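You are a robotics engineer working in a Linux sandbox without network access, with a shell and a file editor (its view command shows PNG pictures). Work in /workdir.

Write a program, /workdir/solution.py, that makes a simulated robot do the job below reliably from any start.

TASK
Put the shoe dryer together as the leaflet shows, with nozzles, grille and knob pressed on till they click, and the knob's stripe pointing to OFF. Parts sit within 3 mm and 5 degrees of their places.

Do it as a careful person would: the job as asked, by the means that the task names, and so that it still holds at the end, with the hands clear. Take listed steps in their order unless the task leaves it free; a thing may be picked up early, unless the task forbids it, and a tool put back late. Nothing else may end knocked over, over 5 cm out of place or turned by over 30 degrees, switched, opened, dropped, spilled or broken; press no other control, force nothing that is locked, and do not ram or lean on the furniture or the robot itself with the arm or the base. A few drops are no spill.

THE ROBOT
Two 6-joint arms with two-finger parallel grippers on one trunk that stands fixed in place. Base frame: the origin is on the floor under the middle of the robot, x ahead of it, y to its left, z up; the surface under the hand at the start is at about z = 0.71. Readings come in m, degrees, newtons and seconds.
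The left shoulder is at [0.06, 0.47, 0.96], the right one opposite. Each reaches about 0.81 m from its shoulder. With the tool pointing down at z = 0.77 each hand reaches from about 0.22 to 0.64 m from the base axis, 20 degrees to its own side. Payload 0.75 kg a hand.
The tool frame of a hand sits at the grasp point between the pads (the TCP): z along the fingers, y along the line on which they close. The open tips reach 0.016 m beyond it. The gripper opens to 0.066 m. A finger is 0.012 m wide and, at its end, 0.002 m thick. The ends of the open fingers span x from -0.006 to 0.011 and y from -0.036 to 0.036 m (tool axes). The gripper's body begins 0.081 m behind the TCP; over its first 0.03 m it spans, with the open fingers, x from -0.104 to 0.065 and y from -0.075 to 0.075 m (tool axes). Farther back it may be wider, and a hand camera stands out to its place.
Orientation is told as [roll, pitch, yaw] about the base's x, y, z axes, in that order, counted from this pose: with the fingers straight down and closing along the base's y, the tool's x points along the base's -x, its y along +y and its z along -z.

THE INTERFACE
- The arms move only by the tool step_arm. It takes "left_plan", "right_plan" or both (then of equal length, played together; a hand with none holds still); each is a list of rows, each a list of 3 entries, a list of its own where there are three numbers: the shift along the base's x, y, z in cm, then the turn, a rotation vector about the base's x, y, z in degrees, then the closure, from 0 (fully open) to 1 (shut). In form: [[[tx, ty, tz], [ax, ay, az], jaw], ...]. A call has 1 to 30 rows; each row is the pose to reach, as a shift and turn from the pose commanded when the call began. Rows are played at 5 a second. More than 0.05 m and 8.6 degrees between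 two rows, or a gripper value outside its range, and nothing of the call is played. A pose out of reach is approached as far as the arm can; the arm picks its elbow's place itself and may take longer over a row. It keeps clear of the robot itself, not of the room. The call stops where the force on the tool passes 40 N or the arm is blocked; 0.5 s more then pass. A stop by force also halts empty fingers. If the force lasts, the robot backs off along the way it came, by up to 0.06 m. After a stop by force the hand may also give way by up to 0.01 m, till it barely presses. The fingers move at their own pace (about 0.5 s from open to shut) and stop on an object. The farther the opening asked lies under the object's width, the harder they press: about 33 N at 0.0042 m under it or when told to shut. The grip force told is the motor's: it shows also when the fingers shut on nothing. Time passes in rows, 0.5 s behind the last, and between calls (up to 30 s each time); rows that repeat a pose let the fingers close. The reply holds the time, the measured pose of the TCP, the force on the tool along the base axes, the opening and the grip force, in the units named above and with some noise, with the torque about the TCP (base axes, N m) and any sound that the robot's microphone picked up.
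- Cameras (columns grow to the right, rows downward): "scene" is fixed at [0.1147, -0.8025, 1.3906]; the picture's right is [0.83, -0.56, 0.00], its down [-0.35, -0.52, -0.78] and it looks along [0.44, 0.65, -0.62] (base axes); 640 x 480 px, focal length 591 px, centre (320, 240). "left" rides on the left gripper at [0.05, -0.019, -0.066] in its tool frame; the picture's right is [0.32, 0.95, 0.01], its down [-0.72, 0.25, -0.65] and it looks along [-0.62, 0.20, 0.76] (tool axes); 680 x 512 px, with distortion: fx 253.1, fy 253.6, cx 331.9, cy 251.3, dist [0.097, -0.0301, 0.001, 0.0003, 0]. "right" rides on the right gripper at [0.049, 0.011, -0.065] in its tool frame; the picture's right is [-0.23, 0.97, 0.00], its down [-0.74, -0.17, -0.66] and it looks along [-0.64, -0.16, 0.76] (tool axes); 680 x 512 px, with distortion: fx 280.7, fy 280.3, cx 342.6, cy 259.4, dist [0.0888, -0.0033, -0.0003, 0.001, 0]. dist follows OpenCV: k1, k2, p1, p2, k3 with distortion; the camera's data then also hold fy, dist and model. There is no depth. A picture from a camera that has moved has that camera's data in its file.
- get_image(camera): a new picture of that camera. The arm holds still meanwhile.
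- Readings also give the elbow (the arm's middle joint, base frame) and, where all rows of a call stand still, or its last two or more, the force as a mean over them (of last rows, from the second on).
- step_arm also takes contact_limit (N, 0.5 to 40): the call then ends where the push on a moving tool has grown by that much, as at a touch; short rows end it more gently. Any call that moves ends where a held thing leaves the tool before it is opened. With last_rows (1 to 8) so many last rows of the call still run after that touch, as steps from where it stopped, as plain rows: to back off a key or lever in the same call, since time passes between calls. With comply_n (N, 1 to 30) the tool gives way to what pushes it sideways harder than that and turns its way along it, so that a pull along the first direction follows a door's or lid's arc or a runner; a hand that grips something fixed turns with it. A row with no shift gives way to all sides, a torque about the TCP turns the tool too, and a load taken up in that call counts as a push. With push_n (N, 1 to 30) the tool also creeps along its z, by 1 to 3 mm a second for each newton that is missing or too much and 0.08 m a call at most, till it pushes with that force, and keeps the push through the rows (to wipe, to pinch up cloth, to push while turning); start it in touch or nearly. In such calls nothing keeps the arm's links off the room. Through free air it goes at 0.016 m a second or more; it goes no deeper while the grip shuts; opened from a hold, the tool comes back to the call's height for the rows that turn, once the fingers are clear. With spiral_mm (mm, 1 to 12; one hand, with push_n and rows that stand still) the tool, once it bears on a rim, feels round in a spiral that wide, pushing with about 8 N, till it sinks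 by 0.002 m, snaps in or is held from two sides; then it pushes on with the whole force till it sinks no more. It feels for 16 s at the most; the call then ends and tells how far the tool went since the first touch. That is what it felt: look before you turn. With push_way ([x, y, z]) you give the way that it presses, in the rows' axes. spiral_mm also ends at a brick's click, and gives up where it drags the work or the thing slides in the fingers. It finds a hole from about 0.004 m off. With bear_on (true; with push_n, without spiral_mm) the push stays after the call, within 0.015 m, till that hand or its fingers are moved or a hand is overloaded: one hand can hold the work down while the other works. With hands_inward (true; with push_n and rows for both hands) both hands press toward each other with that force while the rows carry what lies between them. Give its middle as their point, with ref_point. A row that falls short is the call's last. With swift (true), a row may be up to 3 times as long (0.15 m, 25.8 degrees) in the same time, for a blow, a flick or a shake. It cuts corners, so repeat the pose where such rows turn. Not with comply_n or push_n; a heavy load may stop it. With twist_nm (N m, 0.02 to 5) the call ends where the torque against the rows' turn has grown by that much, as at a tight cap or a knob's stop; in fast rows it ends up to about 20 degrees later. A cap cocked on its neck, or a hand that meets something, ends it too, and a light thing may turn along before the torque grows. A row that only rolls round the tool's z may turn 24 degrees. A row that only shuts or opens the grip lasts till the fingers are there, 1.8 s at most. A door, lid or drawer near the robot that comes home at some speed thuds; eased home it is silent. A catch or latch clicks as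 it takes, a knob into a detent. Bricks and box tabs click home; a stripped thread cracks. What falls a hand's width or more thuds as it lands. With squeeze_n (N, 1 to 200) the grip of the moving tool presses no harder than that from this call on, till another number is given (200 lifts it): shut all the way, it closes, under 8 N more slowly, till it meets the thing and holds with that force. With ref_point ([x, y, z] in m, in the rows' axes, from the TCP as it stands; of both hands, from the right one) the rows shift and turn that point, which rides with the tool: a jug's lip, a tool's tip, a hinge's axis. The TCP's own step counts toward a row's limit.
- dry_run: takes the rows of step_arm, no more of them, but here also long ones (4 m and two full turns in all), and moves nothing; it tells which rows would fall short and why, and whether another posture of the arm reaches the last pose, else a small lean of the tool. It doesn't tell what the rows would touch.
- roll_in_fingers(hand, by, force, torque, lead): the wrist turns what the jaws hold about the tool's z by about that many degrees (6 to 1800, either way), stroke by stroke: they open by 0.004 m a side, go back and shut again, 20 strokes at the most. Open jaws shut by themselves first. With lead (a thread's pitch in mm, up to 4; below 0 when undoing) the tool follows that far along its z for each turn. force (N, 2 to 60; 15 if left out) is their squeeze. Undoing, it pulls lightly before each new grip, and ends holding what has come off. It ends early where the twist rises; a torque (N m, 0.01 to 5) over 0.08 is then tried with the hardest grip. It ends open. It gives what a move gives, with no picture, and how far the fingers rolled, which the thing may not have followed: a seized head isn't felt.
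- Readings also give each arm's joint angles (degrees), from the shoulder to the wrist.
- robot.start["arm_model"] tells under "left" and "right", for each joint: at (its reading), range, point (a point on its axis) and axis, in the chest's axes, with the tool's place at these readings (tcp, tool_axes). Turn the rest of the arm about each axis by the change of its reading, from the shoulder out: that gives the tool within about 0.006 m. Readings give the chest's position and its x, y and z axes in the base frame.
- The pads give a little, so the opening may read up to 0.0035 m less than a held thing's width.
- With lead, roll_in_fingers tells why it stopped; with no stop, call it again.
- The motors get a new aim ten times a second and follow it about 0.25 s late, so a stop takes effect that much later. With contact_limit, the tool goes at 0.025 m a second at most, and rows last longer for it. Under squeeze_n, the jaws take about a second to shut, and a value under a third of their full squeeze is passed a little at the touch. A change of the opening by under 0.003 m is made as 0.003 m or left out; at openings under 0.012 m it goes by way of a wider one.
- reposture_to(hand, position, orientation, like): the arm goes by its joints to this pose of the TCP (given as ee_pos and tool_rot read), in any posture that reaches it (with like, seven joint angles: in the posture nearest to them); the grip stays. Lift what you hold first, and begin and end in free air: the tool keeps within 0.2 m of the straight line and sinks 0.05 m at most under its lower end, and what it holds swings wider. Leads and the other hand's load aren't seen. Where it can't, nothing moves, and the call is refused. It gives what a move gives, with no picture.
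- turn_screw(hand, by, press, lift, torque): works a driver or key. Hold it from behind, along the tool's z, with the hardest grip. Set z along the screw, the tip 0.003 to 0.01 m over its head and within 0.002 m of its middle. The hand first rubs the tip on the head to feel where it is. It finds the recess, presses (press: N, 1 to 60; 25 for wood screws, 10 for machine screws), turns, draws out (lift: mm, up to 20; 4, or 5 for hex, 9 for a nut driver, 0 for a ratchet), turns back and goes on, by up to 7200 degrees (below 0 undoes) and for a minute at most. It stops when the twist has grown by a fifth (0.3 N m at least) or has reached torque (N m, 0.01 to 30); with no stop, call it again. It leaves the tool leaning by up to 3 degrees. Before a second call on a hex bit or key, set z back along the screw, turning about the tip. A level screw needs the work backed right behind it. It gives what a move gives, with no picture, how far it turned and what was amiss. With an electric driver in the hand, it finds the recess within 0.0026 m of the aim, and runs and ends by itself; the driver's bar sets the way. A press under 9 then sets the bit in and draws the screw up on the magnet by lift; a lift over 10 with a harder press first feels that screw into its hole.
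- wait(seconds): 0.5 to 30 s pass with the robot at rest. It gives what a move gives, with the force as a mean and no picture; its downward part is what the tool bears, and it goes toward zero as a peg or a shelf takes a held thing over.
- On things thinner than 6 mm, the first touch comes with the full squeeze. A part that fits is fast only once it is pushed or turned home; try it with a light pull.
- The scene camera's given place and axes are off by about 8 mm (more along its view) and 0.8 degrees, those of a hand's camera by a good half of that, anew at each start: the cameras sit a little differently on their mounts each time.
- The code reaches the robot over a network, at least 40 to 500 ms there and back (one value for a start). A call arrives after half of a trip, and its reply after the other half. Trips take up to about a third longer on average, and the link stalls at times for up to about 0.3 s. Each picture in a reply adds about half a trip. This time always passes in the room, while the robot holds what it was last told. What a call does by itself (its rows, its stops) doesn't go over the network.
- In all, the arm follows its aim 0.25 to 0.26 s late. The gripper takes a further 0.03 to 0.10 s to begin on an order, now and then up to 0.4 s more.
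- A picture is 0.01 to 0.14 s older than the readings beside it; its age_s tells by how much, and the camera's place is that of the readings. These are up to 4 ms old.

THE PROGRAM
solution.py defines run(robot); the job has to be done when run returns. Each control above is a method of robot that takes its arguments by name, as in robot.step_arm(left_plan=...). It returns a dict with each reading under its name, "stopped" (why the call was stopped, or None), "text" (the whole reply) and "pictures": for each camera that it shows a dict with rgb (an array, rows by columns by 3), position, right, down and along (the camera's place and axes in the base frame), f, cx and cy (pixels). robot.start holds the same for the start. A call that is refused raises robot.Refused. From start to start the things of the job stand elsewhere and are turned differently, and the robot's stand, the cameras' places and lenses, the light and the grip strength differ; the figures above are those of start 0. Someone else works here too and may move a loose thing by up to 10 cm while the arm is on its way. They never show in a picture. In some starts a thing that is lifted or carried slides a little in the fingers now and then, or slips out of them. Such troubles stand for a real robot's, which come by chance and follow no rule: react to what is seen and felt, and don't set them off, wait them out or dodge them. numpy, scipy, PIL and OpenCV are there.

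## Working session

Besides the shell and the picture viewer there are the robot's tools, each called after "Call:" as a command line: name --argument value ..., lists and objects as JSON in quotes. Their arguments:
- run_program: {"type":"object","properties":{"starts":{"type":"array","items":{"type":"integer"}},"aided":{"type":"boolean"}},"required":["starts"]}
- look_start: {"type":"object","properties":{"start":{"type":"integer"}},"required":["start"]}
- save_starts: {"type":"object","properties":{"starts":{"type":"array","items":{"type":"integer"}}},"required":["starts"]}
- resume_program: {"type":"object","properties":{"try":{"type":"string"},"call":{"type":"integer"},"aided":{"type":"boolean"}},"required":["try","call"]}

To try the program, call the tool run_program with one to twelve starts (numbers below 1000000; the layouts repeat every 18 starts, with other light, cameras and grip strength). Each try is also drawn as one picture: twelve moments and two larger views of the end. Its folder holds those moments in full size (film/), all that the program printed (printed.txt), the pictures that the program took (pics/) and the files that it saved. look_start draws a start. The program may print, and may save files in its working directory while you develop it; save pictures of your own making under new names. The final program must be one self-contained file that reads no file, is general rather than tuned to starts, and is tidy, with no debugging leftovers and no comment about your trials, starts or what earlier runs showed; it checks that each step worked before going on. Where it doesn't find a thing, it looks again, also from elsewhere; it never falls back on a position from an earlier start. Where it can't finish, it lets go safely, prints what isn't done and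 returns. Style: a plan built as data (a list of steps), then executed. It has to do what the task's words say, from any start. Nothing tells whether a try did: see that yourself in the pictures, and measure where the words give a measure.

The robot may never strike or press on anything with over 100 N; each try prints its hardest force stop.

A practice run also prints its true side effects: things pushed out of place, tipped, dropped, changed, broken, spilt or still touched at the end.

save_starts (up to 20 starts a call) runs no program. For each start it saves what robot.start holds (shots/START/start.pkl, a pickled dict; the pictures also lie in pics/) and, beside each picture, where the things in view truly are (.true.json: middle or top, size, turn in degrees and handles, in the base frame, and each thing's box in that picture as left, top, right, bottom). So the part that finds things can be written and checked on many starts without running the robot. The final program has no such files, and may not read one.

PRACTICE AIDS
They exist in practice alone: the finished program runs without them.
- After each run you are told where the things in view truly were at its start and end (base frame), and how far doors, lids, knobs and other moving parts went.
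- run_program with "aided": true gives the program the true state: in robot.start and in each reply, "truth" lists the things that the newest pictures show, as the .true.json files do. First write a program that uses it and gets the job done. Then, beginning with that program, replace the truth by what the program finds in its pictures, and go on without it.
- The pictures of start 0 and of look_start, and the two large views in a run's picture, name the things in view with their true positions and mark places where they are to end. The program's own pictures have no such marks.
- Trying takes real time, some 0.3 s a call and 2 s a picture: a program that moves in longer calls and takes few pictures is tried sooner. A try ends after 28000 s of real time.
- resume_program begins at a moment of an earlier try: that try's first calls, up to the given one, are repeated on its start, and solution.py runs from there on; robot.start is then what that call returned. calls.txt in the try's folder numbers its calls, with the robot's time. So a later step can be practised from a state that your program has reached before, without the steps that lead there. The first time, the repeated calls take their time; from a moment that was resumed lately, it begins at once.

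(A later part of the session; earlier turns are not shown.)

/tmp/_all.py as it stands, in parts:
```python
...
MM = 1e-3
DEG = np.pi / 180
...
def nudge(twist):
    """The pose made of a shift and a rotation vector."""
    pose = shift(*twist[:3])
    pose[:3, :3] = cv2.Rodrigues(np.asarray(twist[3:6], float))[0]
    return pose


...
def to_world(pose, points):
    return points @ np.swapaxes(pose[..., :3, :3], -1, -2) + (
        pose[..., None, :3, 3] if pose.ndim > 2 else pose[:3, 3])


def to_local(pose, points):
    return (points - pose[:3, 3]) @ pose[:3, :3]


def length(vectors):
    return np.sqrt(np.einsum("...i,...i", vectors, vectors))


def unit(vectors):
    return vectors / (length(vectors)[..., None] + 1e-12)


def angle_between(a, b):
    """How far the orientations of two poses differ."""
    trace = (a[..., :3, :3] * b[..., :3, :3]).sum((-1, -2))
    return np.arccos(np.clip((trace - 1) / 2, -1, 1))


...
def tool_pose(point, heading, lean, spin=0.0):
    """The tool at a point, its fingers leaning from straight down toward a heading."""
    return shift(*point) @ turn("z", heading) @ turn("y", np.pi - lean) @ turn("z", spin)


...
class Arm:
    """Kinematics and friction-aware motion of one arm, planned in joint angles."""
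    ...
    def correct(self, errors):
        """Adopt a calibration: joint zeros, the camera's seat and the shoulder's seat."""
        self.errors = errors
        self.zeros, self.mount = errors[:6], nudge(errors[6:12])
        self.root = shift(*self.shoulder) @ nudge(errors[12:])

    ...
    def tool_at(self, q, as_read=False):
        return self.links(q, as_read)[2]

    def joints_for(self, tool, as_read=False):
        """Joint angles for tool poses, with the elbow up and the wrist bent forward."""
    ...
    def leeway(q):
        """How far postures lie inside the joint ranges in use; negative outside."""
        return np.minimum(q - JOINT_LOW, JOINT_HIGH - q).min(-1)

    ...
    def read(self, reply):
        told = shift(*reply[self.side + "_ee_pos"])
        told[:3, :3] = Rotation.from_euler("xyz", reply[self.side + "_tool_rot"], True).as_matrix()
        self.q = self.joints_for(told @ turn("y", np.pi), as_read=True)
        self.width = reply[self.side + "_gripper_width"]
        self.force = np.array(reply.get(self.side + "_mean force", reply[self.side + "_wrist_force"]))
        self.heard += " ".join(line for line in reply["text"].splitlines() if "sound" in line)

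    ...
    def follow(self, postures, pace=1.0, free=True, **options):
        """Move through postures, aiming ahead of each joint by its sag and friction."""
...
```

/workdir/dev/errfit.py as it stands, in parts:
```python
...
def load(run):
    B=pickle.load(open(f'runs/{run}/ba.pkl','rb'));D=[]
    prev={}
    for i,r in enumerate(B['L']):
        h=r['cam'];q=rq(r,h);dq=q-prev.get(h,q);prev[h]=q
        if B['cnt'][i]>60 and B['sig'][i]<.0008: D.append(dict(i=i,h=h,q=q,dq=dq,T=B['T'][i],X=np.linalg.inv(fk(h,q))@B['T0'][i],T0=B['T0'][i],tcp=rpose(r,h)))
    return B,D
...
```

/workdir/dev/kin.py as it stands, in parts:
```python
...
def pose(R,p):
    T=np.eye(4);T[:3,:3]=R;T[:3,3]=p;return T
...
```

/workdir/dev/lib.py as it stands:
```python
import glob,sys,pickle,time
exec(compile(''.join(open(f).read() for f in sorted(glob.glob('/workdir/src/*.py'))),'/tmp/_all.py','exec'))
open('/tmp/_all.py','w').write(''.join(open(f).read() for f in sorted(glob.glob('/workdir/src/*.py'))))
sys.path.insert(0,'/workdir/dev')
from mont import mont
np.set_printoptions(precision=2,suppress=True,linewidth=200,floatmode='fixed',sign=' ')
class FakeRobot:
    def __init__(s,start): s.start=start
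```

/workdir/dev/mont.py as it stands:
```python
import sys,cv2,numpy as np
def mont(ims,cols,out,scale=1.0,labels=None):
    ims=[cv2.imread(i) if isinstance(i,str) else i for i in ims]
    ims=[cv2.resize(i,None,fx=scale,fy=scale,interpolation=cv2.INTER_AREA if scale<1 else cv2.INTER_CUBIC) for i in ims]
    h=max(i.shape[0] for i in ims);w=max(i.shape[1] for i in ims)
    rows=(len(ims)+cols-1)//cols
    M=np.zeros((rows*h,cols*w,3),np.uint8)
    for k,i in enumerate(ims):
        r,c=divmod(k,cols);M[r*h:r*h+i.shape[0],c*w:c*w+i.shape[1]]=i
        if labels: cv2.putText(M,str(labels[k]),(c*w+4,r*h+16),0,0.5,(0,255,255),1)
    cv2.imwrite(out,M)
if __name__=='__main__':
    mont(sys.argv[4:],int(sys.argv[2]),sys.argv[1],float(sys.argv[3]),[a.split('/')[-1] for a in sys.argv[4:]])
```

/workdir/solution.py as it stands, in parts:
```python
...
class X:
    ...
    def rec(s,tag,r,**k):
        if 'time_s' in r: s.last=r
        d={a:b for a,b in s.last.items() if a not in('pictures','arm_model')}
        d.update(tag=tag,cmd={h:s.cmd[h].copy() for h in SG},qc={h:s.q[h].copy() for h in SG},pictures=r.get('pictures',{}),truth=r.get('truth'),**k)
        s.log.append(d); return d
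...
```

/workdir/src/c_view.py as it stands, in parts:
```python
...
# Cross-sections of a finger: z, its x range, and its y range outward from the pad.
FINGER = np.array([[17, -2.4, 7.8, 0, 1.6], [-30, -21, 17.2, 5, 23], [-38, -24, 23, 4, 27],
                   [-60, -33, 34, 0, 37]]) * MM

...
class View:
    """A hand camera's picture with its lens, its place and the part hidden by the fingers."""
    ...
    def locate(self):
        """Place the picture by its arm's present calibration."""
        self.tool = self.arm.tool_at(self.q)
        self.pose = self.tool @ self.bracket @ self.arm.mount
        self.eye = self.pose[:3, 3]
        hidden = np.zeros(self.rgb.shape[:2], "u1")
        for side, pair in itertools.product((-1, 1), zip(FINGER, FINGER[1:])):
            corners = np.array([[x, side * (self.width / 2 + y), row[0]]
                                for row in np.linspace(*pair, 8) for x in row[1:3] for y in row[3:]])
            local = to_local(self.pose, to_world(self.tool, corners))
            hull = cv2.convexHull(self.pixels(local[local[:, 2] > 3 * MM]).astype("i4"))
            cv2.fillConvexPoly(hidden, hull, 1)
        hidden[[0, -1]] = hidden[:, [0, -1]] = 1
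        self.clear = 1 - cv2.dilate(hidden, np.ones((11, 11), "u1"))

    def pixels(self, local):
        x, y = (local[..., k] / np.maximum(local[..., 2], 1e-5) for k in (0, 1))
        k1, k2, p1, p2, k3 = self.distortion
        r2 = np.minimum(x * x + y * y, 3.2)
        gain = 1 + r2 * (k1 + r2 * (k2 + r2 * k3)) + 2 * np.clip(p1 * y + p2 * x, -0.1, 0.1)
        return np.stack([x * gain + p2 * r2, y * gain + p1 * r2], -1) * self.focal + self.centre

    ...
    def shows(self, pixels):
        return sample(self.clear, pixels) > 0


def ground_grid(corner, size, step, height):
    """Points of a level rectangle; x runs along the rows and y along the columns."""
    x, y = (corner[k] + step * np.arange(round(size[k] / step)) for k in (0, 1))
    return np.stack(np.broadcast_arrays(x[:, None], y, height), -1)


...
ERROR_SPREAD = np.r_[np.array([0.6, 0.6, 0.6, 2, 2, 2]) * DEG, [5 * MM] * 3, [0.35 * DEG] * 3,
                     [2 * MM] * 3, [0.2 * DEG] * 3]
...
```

View /workdir/view/a.png

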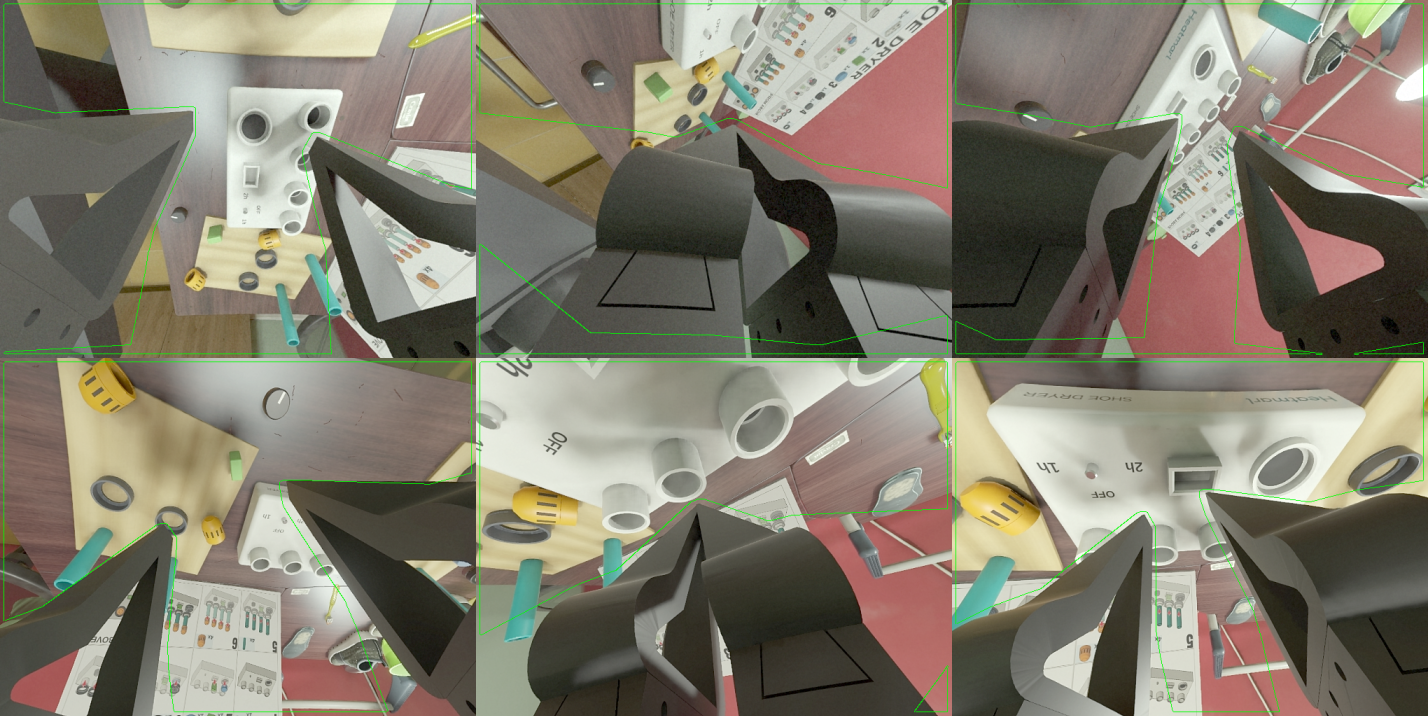

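```bash
cd /workdir && python - <<'EOF'
import re
s=open('src/c_view.py').read()
s=s.replace("""FINGER = np.array([[17, -2.4, 7.8, 0, 1.6], [-30, -21, 17.2, 5, 23], [-38, -24, 23, 4, 27],
                   [-60, -33, 34, 0, 37]]) * MM""","""FINGER = np.array([[17, -2.4, 7.8, 0, 1.6], [-30, -21, 17.2, 5, 23], [-38, -24, 23, 4, 26],
                   [-60, -33, 28, 0, 32], [-100, -33, 22, 0, 42]]) * MM""")
s=s.replace("""            hull = cv2.convexHull(self.pixels(local[local[:, 2] > 3 * MM]).astype("i4"))
            cv2.fillConvexPoly(hidden, hull, 1)""","""            local[:, 2] = np.maximum(local[:, 2], 3 * MM)
            cv2.fillConvexPoly(hidden, cv2.convexHull(self.pixels(local).astype("i4")), 1)""")
open('src/c_view.py','w').write(s)
EOF
cat > dev/t_survey.py <<'EOF'
from lib import *
d=pickle.load(open('shots/0/start.pkl','rb'))
rng=np.random.default_rng(int(sys.argv[1]))
arm=Arm(FakeRobot(d),'right');v=View(arm,d['pictures']['right'])
G=ground_grid((.2,-.58),(.52,.68),.03,.73).reshape(-1,3)
# synthetic features: table + leaflet (mirror-averaged)
F=np.r_[np.c_[rng.uniform(.25,.75,500),rng.uniform(-.55,.55,500),np.full(500,.72)]]
a=rng.uniform(0,.35,400);F=np.r_[F,np.c_[.7+a*.64,rng.uniform(-.35,.35,400),.72+a*.77]]
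def jac(q,cam):
    o=[]
    for e in 1e-5*np.eye(19,18):
        arm.correct(e);T=arm.tool_at(q);o.append(T@v.bracket@arm.mount if cam else T)
    return np.array(o)
cand=[]
while len(cand)<2500:
    p=np.array([rng.integers(28,51),rng.integers(-52,3),rng.integers(91,102)])/100;hd=rng.integers(-18,18)*10;ln=rng.integers(0,10)*5;fa=rng.integers(-13,14)*10
    T=tool_pose(p,hd*DEG,ln*DEG,(hd-fa)*DEG);q=arm.joints_for(T)
    if arm.leeway(q)<8*DEG or abs(q[3])>70*DEG or q[4]<28*DEG or abs(q[5])>125*DEG: continue
    pts=to_world(T,np.array([[.07,0,-.07],[-.105,0,-.09],[0,.075,-.09],[0,-.075,-.09],[0,0,-.24]]))
    if pts[:,0].min()<.2 or pts[:,2].min()<.905 or pts[:,0].max()>.6: continue
    C=jac(q,1);v.pose=C[-1];eye=v.pose[:3,3]
    L=to_local(v.pose,F);ok=v.shows(v.pixels(L))&(L[:,2]>0);L=L[ok];dd=length(L);u=L/dd[:,None]
    w=np.clip(1.3-dd/.6,0,1)
    if w.sum()<90: continue
    J=np.array([(unit(to_local(c,F[ok]))-u)/1e-5 for c in C[:-1]])
    Jw=[]
    for e in 1e-5*np.eye(7): Jw.append((unit(to_local(v.pose,to_world(nudge(e),F[ok])*(1+e[6])))-u)/1e-5)
    J=np.r_[J,Jw]*np.sqrt(w)[:,None]*260/1.0;J=J.reshape(25,-1)
    L=to_local(v.pose,G);cov=v.shows(v.pixels(L))*(L[:,2]>0)*np.clip((.52-length(L))/.2,0,1)*np.clip((unit(eye-G)[:,2]-.45)/.25,0,1)
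    cand.append(((*p,hd,ln,fa),q,J@J.T,cov))
W=[]
while len(W)<150:
    T=tool_pose([rng.uniform(.25,.62),rng.uniform(-.5,.1),rng.uniform(.73,.88)],rng.uniform(-1,1.6),rng.uniform(-.2,1),rng.uniform(-1,1));q=arm.joints_for(T)
    if arm.leeway(q)<0: continue
    P=jac(q,0)[:,:3,3];J=(P[:-1]-P[-1])/1e-5
    W.append(np.r_[J,[-(to_world(nudge(e),P[-1])*(1+e[6])-P[-1])/1e-5 for e in 1e-5*np.eye(7)]])
W=np.concatenate(W,1);W=W@W.T/150
H0=np.diag(np.r_[1/ERROR_SPREAD**2,[1]*7])
Hs=np.array([c[2] for c in cand]);Cs=np.array([c[3] for c in cand])
N=11;sel=list(rng.choice(len(cand),N))
for it in range(6):
    for k in range(N):
        o=sel[:k]+sel[k+1:];H=H0+Hs[o].sum(0)+Hs;cv=Cs[o].sum(0)+Cs
        e=np.sqrt(np.einsum('nij,ij->n',np.linalg.inv(H),W))*1e3;c=(np.clip(5-cv,0,9)**2).mean(1)
        sel[k]=int((e+.12*c).argmin())
    print(e[sel[k]],c[sel[k]])
Q=np.array([cand[k][1] for k in sel]);T=arm.tool_at(Q)
D=np.maximum(angle_between(T[:,None],T[None])/.14,length(T[:,None,:3,3]-T[None,:,:3,3])/.045)
best=(1e9,)
P=tool_pose([.33,-.55,1.02],-.26,.17);S=tool_pose([.3,-.1,1.04],0,0)
dd=lambda A:np.maximum(angle_between(T,A)/.14,length(T[:,:3,3]-A[:3,3])/.045)
for it in range(200):
    o=list(rng.permutation(N));f=lambda o:D[o[:-1],o[1:]].sum()+dd(S)[o[0]]+dd(P)[o[-1]]
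    for r in range(150):
        i,j=sorted(rng.choice(N+1,2,False));n=o[:i]+o[i:j][::-1]+o[j:]
        if f(n)<f(o):o=n
    if f(o)<best[0]:best=(f(o),o)
print(best[0])
for k in best[1]: print(tuple(float(x) if i<3 else int(x) for i,x in enumerate(cand[sel[k]][0])),Q[k]/DEG)
print(np.round(Cs[sel].sum(0)).astype(int).reshape(17,-1))
EOF
time python dev/t_survey.py 0
```

```text
0.31147903319709563 3.053652098742554
0.29583739191094416 3.108292035850681
0.29302804859914056 3.1120357054301104
0.30146973986056164 3.0033895490425153
0.30146973986056164 3.0033895490425153
0.30146973986056164 3.0033895490425153
76.185836031381
(0.49, -0.08, 0.91, 0, 20, 20) [ 47.16  39.59  61.08 -15.90  66.27  31.92]
(0.43, -0.51, 0.92, -50, 15, 120) [  -0.07    2.69  115.98  -14.47   52.44 -112.11]
(0.36, -0.41, 0.92, -60, 40, 110) [ 35.98  -0.46 129.12 -44.97  64.76 -49.14]
(0.42, -0.13, 0.94, -60, 35, 130) [ 55.43  39.71  59.71 -31.41  96.25 -73.67]
(0.44, -0.39, 0.93, 40, 45, -130) [ -2.27  -3.46 133.20  66.26  31.31  74.50]
(0.47, -0.15, 0.94, 110, 40, -60) [ 23.71  32.01  75.41  41.76  74.40  71.33]
(0.5, -0.4, 0.96, 110, 40, -50) [-5.98 29.01 76.55 35.39 93.77 40.22]
(0.36, -0.44, 0.97, 110, 40, -30) [-14.77   5.02 110.79  31.87  89.80   7.69]
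(0.38, -0.13, 0.94, 140, 45, 10) [ 30.20  32.71  76.55  41.71  89.59  12.65]
(0.38, -0.13, 0.94, 140, 45, 10) [ 30.20  32.71  76.55  41.71  89.59  12.65]
(0.39, -0.38, 0.91, 160, 35, 0) [  6.62  23.48  93.87  14.94  94.54   3.53]
[[ 1  2  3  2  2  2  1  1  2  2  1  1  2  2  2  2  2  3  3  3  2  2  1]
 [ 3  3  3  2  3  3  2  3  4  4  3  2  4  3  3  3  3  3  3  3  3  2  2]
 [ 3  4  3  3  4  4  4  4  5  5  4  5  5  4  4  4  4  4  3  3  3  2  2]
 [ 3  3  4  3  4  5  6  6  5  5  5  6  5  5  4  5  5  4  4  3  3  2  2]
 [ 3  4  3  3  4  6  6  6  5  5  5  6  5  5  5  6  5  5  4  4  3  3  2]
 [ 4  4  3  4  4  6  6  6  6  5  7  7  6  6  4  4  5  5  4  4  4  3  2]
 [ 3  3  3  4  4  5  6  6  7  5  7  6  4  5  5  4  5  5  4  4  4  3  2]
 [ 3  4  4  4  4  5  5  7  7  7  6  6  6  5  4  6  5  4  4  4  4  3  2]
 [ 4  4  4  4  6  6  7  7  7  7  7  6  5  5  5  5  5  4  4  4  4  3  3]
 [ 3  5  5  5  6  6  7  7  7  7  7  5  5  5  4  5  5  4  4  4  4  2  2]
 [ 3  4  4  6  6  6  6  6  5  6  6  6  5  4  6  5  5  3  3  4  3  3  3]
 [ 2  3  4  5  5  6  4  4  5  4  5  5  5  4  6  6  4  4  3  4  3  3  3]
 [ 2  3  4  4  4  5  5  4  4  4  5  5  4  4  6  6  5  3  3  3  3  3  3]
 [ 2  3  4  4  4  4  5  4  4  5  3  4  4  6  6  5  4  3  3  3  3  3  2]
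 [ 1  2  3  4  4  5  5  4  4  3  3  4  4  4  4  4  4  3  3  4  3  1  1]
 [ 1  1  2  3  3  4  4  4  4  2  3  3  3  2  2  3  3  3  3  3  3  2  1]
 [ 1  2  3  3  3  3  3  3  3  2  2  2  1  2  2  2  2  2  2  2  2  2  1]]
real	0m20.370s
user	0m20.237s
sys	0m0.316s
```

```bash
cd /workdir && df -h . | tail -1 && du -sh runs shots && ls runs/007_start14/pics | head -8 && cat > dev/rec.py <<'EOF'

# ---- dev recorder (not part of the final program)
import pickle as _pickle, traceback as _tb, time as _time
class _Rec:
    def __init__(s,robot):
        s._r=robot;s.start=robot.start;s.Refused=robot.Refused;s.n=0
        s._f=open('rec.pkl','wb');s._put('start',{},robot.start)
    def _put(s,name,kw,r):
        if isinstance(r,dict):
            r=dict(r);r['pictures']={c:{k:v for k,v in p.items() if k!='rgb'} for c,p in r.get('pictures',{}).items()}
        _pickle.dump((name,kw,r),s._f);s._f.flush()
    def __getattr__(s,name):
        def f(**kw):
            try: r=getattr(s._r,name)(**kw)
            except s.Refused as e: s._put(name,kw,str(e));raise
            s.n+=1;s.last=r;s._put(name,kw,r);return r
        return f
_run=run
def run(robot):
    global _ROBOT
    _ROBOT=_Rec(robot)
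    try: _run(_ROBOT)
    except Exception: print(_tb.format_exc()[-900:])
    print('cpu %.0f s, calls %d'%(_time.process_time(),_ROBOT.n))
EOF
cat > dev/e2.py <<'EOF'
SURVEY=[(0.30,-0.12,0.98,0,0,30),(0.49,-0.08,0.91,0,20,20),(0.42,-0.13,0.94,-60,35,130),(0.36,-0.41,0.92,-60,40,110),(0.43,-0.51,0.92,-50,15,120),(0.36,-0.36,0.93,40,25,40),(0.50,-0.36,0.96,180,10,10),(0.44,-0.39,0.93,40,35,-110),(0.47,-0.15,0.94,110,40,-60),(0.38,-0.13,0.94,140,45,10),(0.5,-0.4,0.96,110,40,-50),(0.39,-0.38,0.91,160,35,0),(0.33,-0.44,0.97,110,40,-30)]
def run(robot):
    arms=[Arm(robot,h) for h in('left','right')]
    D=np.array([t for t in robot.start['truth'] if t['name']=='shoe dryer'][0]['centre']) if any(t['name']=='shoe dryer' for t in robot.start['truth']) else np.array([.48,-.05,.75])
    park={a:a.joints_for(tool_pose([.33,-.55*a.sign,1.02],-15*DEG*a.sign,10*DEG)) for a in arms}
    for a in arms: a.follow([park[a]])
    rng=np.random.default_rng(0)
    for a in arms:
        for x,y,z,h,l,f in SURVEY:
            q=a.joints_for(tool_pose([x,y*a.sign,z],h*DEG*a.sign,l*DEG,(h-f)*DEG*a.sign))
            if a.leeway(q)<0: print('bad',x,y,q/DEG);continue
            a.follow([q]);robot.get_image(camera=a.side)
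        for k in range(3):
            for it in range(20000):
                p=D+np.array([rng.uniform(-.03,.05),(k-1)*.06,.125])+rng.normal(size=3)*[1,1,0]*it*1e-5
                h,f=rng.uniform(-3,3),rng.uniform(-.9,.9)
                q=a.joints_for(tool_pose(p,h,rng.uniform(0,.5),h-f))
                if a.leeway(q)>.05 and abs(q[5])<2: a.follow([q]);robot.get_image(camera=a.side);break
        a.follow([a.q-[0,.25,0,0,0,0],park[a]])
EOF
cat src/*.py dev/e2.py dev/rec.py > solution.py
```

```text
/dev/vda        252G  2.2G   79G   3% /
620M	runs
165M	shots
000_left.json
000_left.png
000_right.json
000_right.png
000_scene.json
000_scene.png
003_scene.json
003_scene.png
```

Call:
run_program --starts '[0,1,2,3,4,5]' --aided true

```text
start 0: the program ran to its end; ended at 132 s after 70 calls; force stops 0; side effects: none; picture: runs/008_start0/film.png
truly, at the start (base frame, m): shoe dryer middle [0.504, -0.095, 0.751], turned -97.0 degrees; drip cup middle [0.449, 0.268, 0.726], turned -179.0 degrees; air pipe middle [0.61, 0.242, 0.775], turned 161.0 degrees; drip cup middle [0.53, 0.129, 0.726], turned -97.0 degrees; air pipe middle [0.608, 0.137, 0.775], turned -27.0 degrees; drip cup middle [0.386, -0.299, 0.726], turned 83.0 degrees; air pipe middle [0.529, -0.303, 0.775], turned 141.0 degrees; drip cup middle [0.421, -0.433, 0.726], turned -29.0 degrees; air pipe middle [0.5, -0.446, 0.775], turned -88.0 degrees; air filter middle [0.5, 0.382, 0.719], turned 154.0 degrees; scent cartridge middle [0.325, -0.299, 0.737], turned -166.0 degrees; air nozzle middle [0.366, 0.3, 0.728], turned 84.0 degrees; air nozzle middle [0.462, 0.137, 0.74], turned -97.0 degrees; air nozzle middle [0.37, -0.401, 0.736], turned -171.0 degrees; air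 nozzle middle [0.303, -0.389, 0.736], turned 25.0 degrees; filter grille middle [0.4, 0.145, 0.729], turned -97.0 degrees
truly, at the end (base frame, m): shoe dryer middle [0.504, -0.095, 0.751], turned -97.0 degrees; air pipe middle [0.608, 0.137, 0.775], turned -27.0 degrees; drip cup middle [0.386, -0.299, 0.726], turned 83.0 degrees; air pipe middle [0.529, -0.303, 0.775], turned 141.0 degrees; drip cup middle [0.421, -0.433, 0.726], turned -29.0 degrees; air pipe middle [0.5, -0.446, 0.775], turned -88.0 degrees; scent cartridge middle [0.325, -0.299, 0.737], turned -166.0 degrees; air nozzle middle [0.462, 0.137, 0.74], turned -97.0 degrees; air nozzle middle [0.37, -0.401, 0.736], turned -171.0 degrees; air nozzle middle [0.303, -0.389, 0.736], turned 25.0 degrees; filter grille middle [0.4, 0.145, 0.729], turned -97.0 degrees; timer knob middle [0.356, -0.199, 0.719], turned 7.0 degrees; dryer knob board middle [0.416, -0.372, 0.714], turned -90.0 degrees
cpu 2 s, calls 70

start 1: the program ran to its end; ended at 127 s after 70 calls; force stops 0; side effects: none; picture: runs/008_start1/film.png
truly, at the start (base frame, m): shoe dryer middle [0.47, 0.004, 0.748], turned -88.0 degrees; drip cup middle [0.46, 0.356, 0.722], turned -60.0 degrees; air pipe middle [0.539, 0.364, 0.773], turned -117.0 degrees; drip cup middle [0.463, 0.229, 0.722], turned -88.0 degrees; air pipe middle [0.531, 0.207, 0.773], turned 97.0 degrees; drip cup middle [0.491, -0.17, 0.722], turned -173.0 degrees; air pipe middle [0.547, -0.217, 0.773], turned 87.0 degrees; drip cup middle [0.448, -0.243, 0.722], turned 22.0 degrees; air pipe middle [0.585, -0.295, 0.773], turned -121.0 degrees; air filter middle [0.454, 0.416, 0.72], turned 34.0 degrees; scent cartridge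 middle [0.363, -0.29, 0.733], turned 120.0 degrees; air nozzle middle [0.328, 0.453, 0.724], turned -44.0 degrees; air nozzle middle [0.39, 0.226, 0.737], turned -88.0 degrees; air nozzle middle [0.342, -0.128, 0.724], turned -9.0 degrees; air nozzle middle [0.366, -0.353, 0.732], turned -152.0 degrees; filter grille middle [0.323, 0.224, 0.725], turned -88.0 degrees
truly, at the end (base frame, m): shoe dryer middle [0.47, 0.004, 0.748], turned -88.0 degrees; drip cup middle [0.46, 0.356, 0.722], turned -60.0 degrees; air pipe middle [0.539, 0.364, 0.773], turned -117.0 degrees; drip cup middle [0.463, 0.229, 0.722], turned -88.0 degrees; air pipe middle [0.531, 0.207, 0.773], turned 97.0 degrees; drip cup middle [0.491, -0.17, 0.722], turned -173.0 degrees; air pipe middle [0.547, -0.217, 0.773], turned 87.0 degrees; drip cup middle [0.448, -0.243, 0.722], turned 22.0 degrees; air pipe middle [0.585, -0.295, 0.773], turned -121.0 degrees; air filter middle [0.454, 0.416, 0.72], turned 34.0 degrees; scent cartridge middle [0.363, -0.29, 0.733], turned 120.0 degrees; air nozzle middle [0.328, 0.453, 0.724], turned -44.0 degrees; air nozzle middle [0.39, 0.226, 0.737], turned -88.0 degrees; air nozzle middle [0.342, -0.128, 0.724], turned -9.0 degrees; air nozzle middle [0.366, -0.353, 0.732], turned -152.0 degrees; filter grille middle [0.323, 0.224, 0.725], turned -88.0 degrees
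cpu 1 s, calls 70

start 2: the program ran to its end; ended at 133 s after 70 calls; force stops 0; side effects: none; picture: runs/008_start2/film.png
truly, at the start (base frame, m): shoe dryer middle [0.515, -0.08, 0.753], turned -86.0 degrees; drip cup middle [0.468, 0.257, 0.729], turned -69.0 degrees; air pipe middle [0.567, 0.286, 0.776], turned 53.0 degrees; drip cup middle [0.499, 0.147, 0.729], turned -86.0 degrees; air pipe middle [0.582, 0.164, 0.776], turned 134.0 degrees; drip cup middle [0.463, -0.325, 0.729], turned -115.0 degrees; air pipe middle [0.608, -0.299, 0.776], turned -117.0 degrees; drip cup middle [0.337, -0.214, 0.721], turned -80.0 degrees; air pipe middle [0.638, -0.38, 0.776], turned 148.0 degrees; air filter middle [0.4, 0.218, 0.729], turned -166.0 degrees; scent cartridge middle [0.356, -0.37, 0.735], turned -164.0 degrees; air nozzle middle [0.405, 0.294, 0.738], turned -171.0 degrees; air nozzle middle [0.428, 0.142, 0.743], turned -86.0 degrees; air nozzle middle [0.479, -0.225, 0.73], turned -7.0 degrees; air nozzle middle [0.454, -0.419, 0.738], turned 0.0 degrees; filter grille middle [0.362, 0.137, 0.731], turned -86.0 degrees
truly, at the end (base frame, m): shoe dryer middle [0.515, -0.08, 0.753], turned -86.0 degrees; drip cup middle [0.468, 0.257, 0.729], turned -69.0 degrees; air pipe middle [0.567, 0.286, 0.776], turned 53.0 degrees; drip cup middle [0.499, 0.147, 0.729], turned -86.0 degrees; air pipe middle [0.582, 0.164, 0.776], turned 134.0 degrees; drip cup middle [0.463, -0.325, 0.729], turned -115.0 degrees; air pipe middle [0.608, -0.299, 0.776], turned -117.0 degrees; drip cup middle [0.337, -0.214, 0.721], turned -80.0 degrees; air pipe middle [0.638, -0.38, 0.776], turned 148.0 degrees; air filter middle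 [0.4, 0.218, 0.729], turned -166.0 degrees; scent cartridge middle [0.356, -0.37, 0.735], turned -164.0 degrees; air nozzle middle [0.405, 0.294, 0.738], turned -171.0 degrees; air nozzle middle [0.428, 0.142, 0.743], turned -86.0 degrees; air nozzle middle [0.479, -0.225, 0.73], turned -7.0 degrees; air nozzle middle [0.454, -0.419, 0.738], turned 0.0 degrees; filter grille middle [0.362, 0.137, 0.731], turned -86.0 degrees
cpu 2 s, calls 70

start 3: the program ran to its end; ended at 138 s after 70 calls; force stops 0; side effects: none; picture: runs/008_start3/film.png
truly, at the start (base frame, m): shoe dryer middle [0.478, -0.035, 0.745], turned -89.0 degrees; drip cup middle [0.426, 0.271, 0.719], turned 23.0 degrees; air pipe middle [0.573, 0.303, 0.769], turned 153.0 degrees; drip cup middle [0.475, 0.188, 0.719], turned -89.0 degrees; air pipe middle [0.554, 0.2, 0.769], turned -129.0 degrees; drip cup middle [0.298, -0.208, 0.716], turned -164.0 degrees; air pipe middle [0.581, -0.265, 0.769], turned 89.0 degrees; drip cup middle [0.507, -0.345, 0.719], turned 64.0 degrees; air pipe middle [0.58, -0.376, 0.769], turned 164.0 degrees; air filter middle [0.332, 0.263, 0.719], turned -153.0 degrees; scent cartridge middle [0.277, -0.348, 0.71], turned 135.0 degrees; air nozzle middle [0.304, 0.334, 0.729], turned -153.0 degrees; air nozzle middle [0.401, 0.187, 0.734], turned -89.0 degrees; air nozzle middle [0.331, -0.293, 0.729], turned -5.0 degrees; air nozzle middle [0.408, -0.348, 0.729], turned -8.0 degrees; filter grille middle [0.334, 0.186, 0.721], turned -89.0 degrees
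truly, at the end (base frame, m): shoe dryer middle [0.478, -0.035, 0.745], turned -89.0 degrees; drip cup middle [0.426, 0.271, 0.719], turned 23.0 degrees; air pipe middle [0.573, 0.303, 0.769], turned 153.0 degrees; drip cup middle [0.475, 0.188, 0.719], turned -89.0 degrees; air pipe middle [0.554, 0.2, 0.769], turned -129.0 degrees; drip cup middle [0.298, -0.208, 0.716], turned -164.0 degrees; air pipe middle [0.581, -0.265, 0.769], turned 89.0 degrees; drip cup middle [0.507, -0.345, 0.719], turned 64.0 degrees; air pipe middle [0.58, -0.376, 0.769], turned 164.0 degrees; air filter middle [0.332, 0.263, 0.719], turned -153.0 degrees; scent cartridge middle [0.277, -0.348, 0.71], turned 135.0 degrees; air nozzle middle [0.304, 0.334, 0.729], turned -153.0 degrees; air nozzle middle [0.401, 0.187, 0.734], turned -89.0 degrees; air nozzle middle [0.408, -0.348, 0.729], turned -8.0 degrees; filter grille middle [0.334, 0.186, 0.721], turned -89.0 degrees; timer knob middle [0.387, -0.188, 0.712], turned 3.0 degrees
cpu 1 s, calls 70

start 4: the program ran to its end; ended at 123 s after 70 calls; force stops 0; side effects: none; picture: runs/008_start4/film.png
truly, at the start (base frame, m): shoe dryer middle [0.556, -0.096, 0.75], turned -84.0 degrees; drip cup middle [0.432, 0.281, 0.725], turned 179.0 degrees; air pipe middle [0.599, 0.275, 0.775], turned -97.0 degrees; drip cup middle [0.531, 0.125, 0.725], turned -84.0 degrees; air pipe middle [0.627, 0.14, 0.775], turned -151.0 degrees; drip cup middle [0.604, -0.329, 0.725], turned 8.0 degrees; air pipe middle [0.662, -0.321, 0.775], turned 32.0 degrees; drip cup middle [0.435, -0.265, 0.725], turned -121.0 degrees; air pipe middle [0.652, -0.435, 0.775], turned 86.0 degrees; air filter middle [0.419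, 0.193, 0.725], turned -130.0 degrees; scent cartridge middle [0.443, -0.35, 0.735], turned 51.0 degrees; air nozzle middle [0.317, 0.315, 0.726], turned -171.0 degrees; air nozzle middle [0.563, 0.335, 0.726], turned 87.0 degrees; air nozzle middle [0.597, -0.424, 0.734], turned -50.0 degrees; air nozzle middle [0.529, -0.434, 0.739], turned 8.0 degrees; filter grille middle [0.396, 0.11, 0.727], turned -84.0 degrees
truly, at the end (base frame, m): shoe dryer middle [0.556, -0.096, 0.75], turned -84.0 degrees; drip cup middle [0.432, 0.281, 0.725], turned 179.0 degrees; air pipe middle [0.599, 0.275, 0.775], turned -97.0 degrees; drip cup middle [0.531, 0.125, 0.725], turned -84.0 degrees; air pipe middle [0.627, 0.14, 0.775], turned -151.0 degrees; drip cup middle [0.604, -0.329, 0.725], turned 8.0 degrees; air pipe middle [0.662, -0.321, 0.775], turned 32.0 degrees; drip cup middle [0.435, -0.265, 0.725], turned -121.0 degrees; air pipe middle [0.652, -0.435, 0.775], turned 86.0 degrees; air filter middle [0.419, 0.193, 0.725], turned -130.0 degrees; scent cartridge middle [0.443, -0.35, 0.735], turned 51.0 degrees; air nozzle middle [0.317, 0.315, 0.726], turned -171.0 degrees; air nozzle middle [0.563, 0.335, 0.726], turned 87.0 degrees; air nozzle middle [0.597, -0.424, 0.734], turned -50.0 degrees; air nozzle middle [0.529, -0.434, 0.739], turned 8.0 degrees; filter grille middle [0.396, 0.11, 0.727], turned -84.0 degrees
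cpu 2 s, calls 70

start 5: the program ran to its end; ended at 112 s after 70 calls; force stops 0; side effects: none; picture: runs/008_start5/film.png
truly, at the start (base frame, m): shoe dryer middle [0.497, -0.068, 0.757], turned -94.0 degrees; drip cup middle [0.396, 0.254, 0.733], turned -172.0 degrees; air pipe middle [0.618, 0.237, 0.782], turned -86.0 degrees; drip cup middle [0.514, 0.158, 0.733], turned -94.0 degrees; air pipe middle [0.591, 0.166, 0.782], turned 117.0 degrees; drip cup middle [0.287, -0.349, 0.733], turned 173.0 degrees; air pipe middle [0.545, -0.301, 0.782], turned -10.0 degrees; drip cup middle [0.416, -0.393, 0.733], turned 66.0 degrees; air pipe middle [0.532, -0.375, 0.782], turned -163.0 degrees; air filter middle [0.329, 0.327, 0.729], turned -167.0 degrees; scent cartridge middle [0.295, -0.219, 0.743], turned -101.0 degrees; air nozzle middle [0.431, 0.414, 0.734], turned -157.0 degrees; air nozzle middle [0.438, 0.164, 0.747], turned -94.0 degrees; air nozzle middle [0.443, -0.242, 0.742], turned -168.0 degrees; air nozzle middle [0.358, -0.354, 0.747], turned -96.0 degrees; filter grille middle [0.368, 0.169, 0.735], turned -94.0 degrees
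truly, at the end (base frame, m): shoe dryer middle [0.497, -0.068, 0.757], turned -94.0 degrees; drip cup middle [0.396, 0.254, 0.733], turned -172.0 degrees; air pipe middle [0.618, 0.237, 0.782], turned -86.0 degrees; drip cup middle [0.514, 0.158, 0.733], turned -94.0 degrees; air pipe middle [0.591, 0.166, 0.782], turned 117.0 degrees; drip cup middle [0.287, -0.349, 0.733], turned 173.0 degrees; air pipe middle [0.545, -0.301, 0.782], turned -10.0 degrees; drip cup middle [0.416, -0.393, 0.733], turned 66.0 degrees; air pipe middle [0.532, -0.375, 0.782], turned -163.0 degrees; air filter middle [0.329, 0.327, 0.729], turned -167.0 degrees; scent cartridge middle [0.295, -0.219, 0.743], turned -101.0 degrees; air nozzle middle [0.431, 0.414, 0.734], turned -157.0 degrees; air nozzle middle [0.438, 0.164, 0.747], turned -94.0 degrees; air nozzle middle [0.443, -0.242, 0.742], turned -168.0 degrees; air nozzle middle [0.358, -0.354, 0.747], turned -96.0 degrees; filter grille middle [0.368, 0.169, 0.735], turned -94.0 degrees
cpu 2 s, calls 70
```

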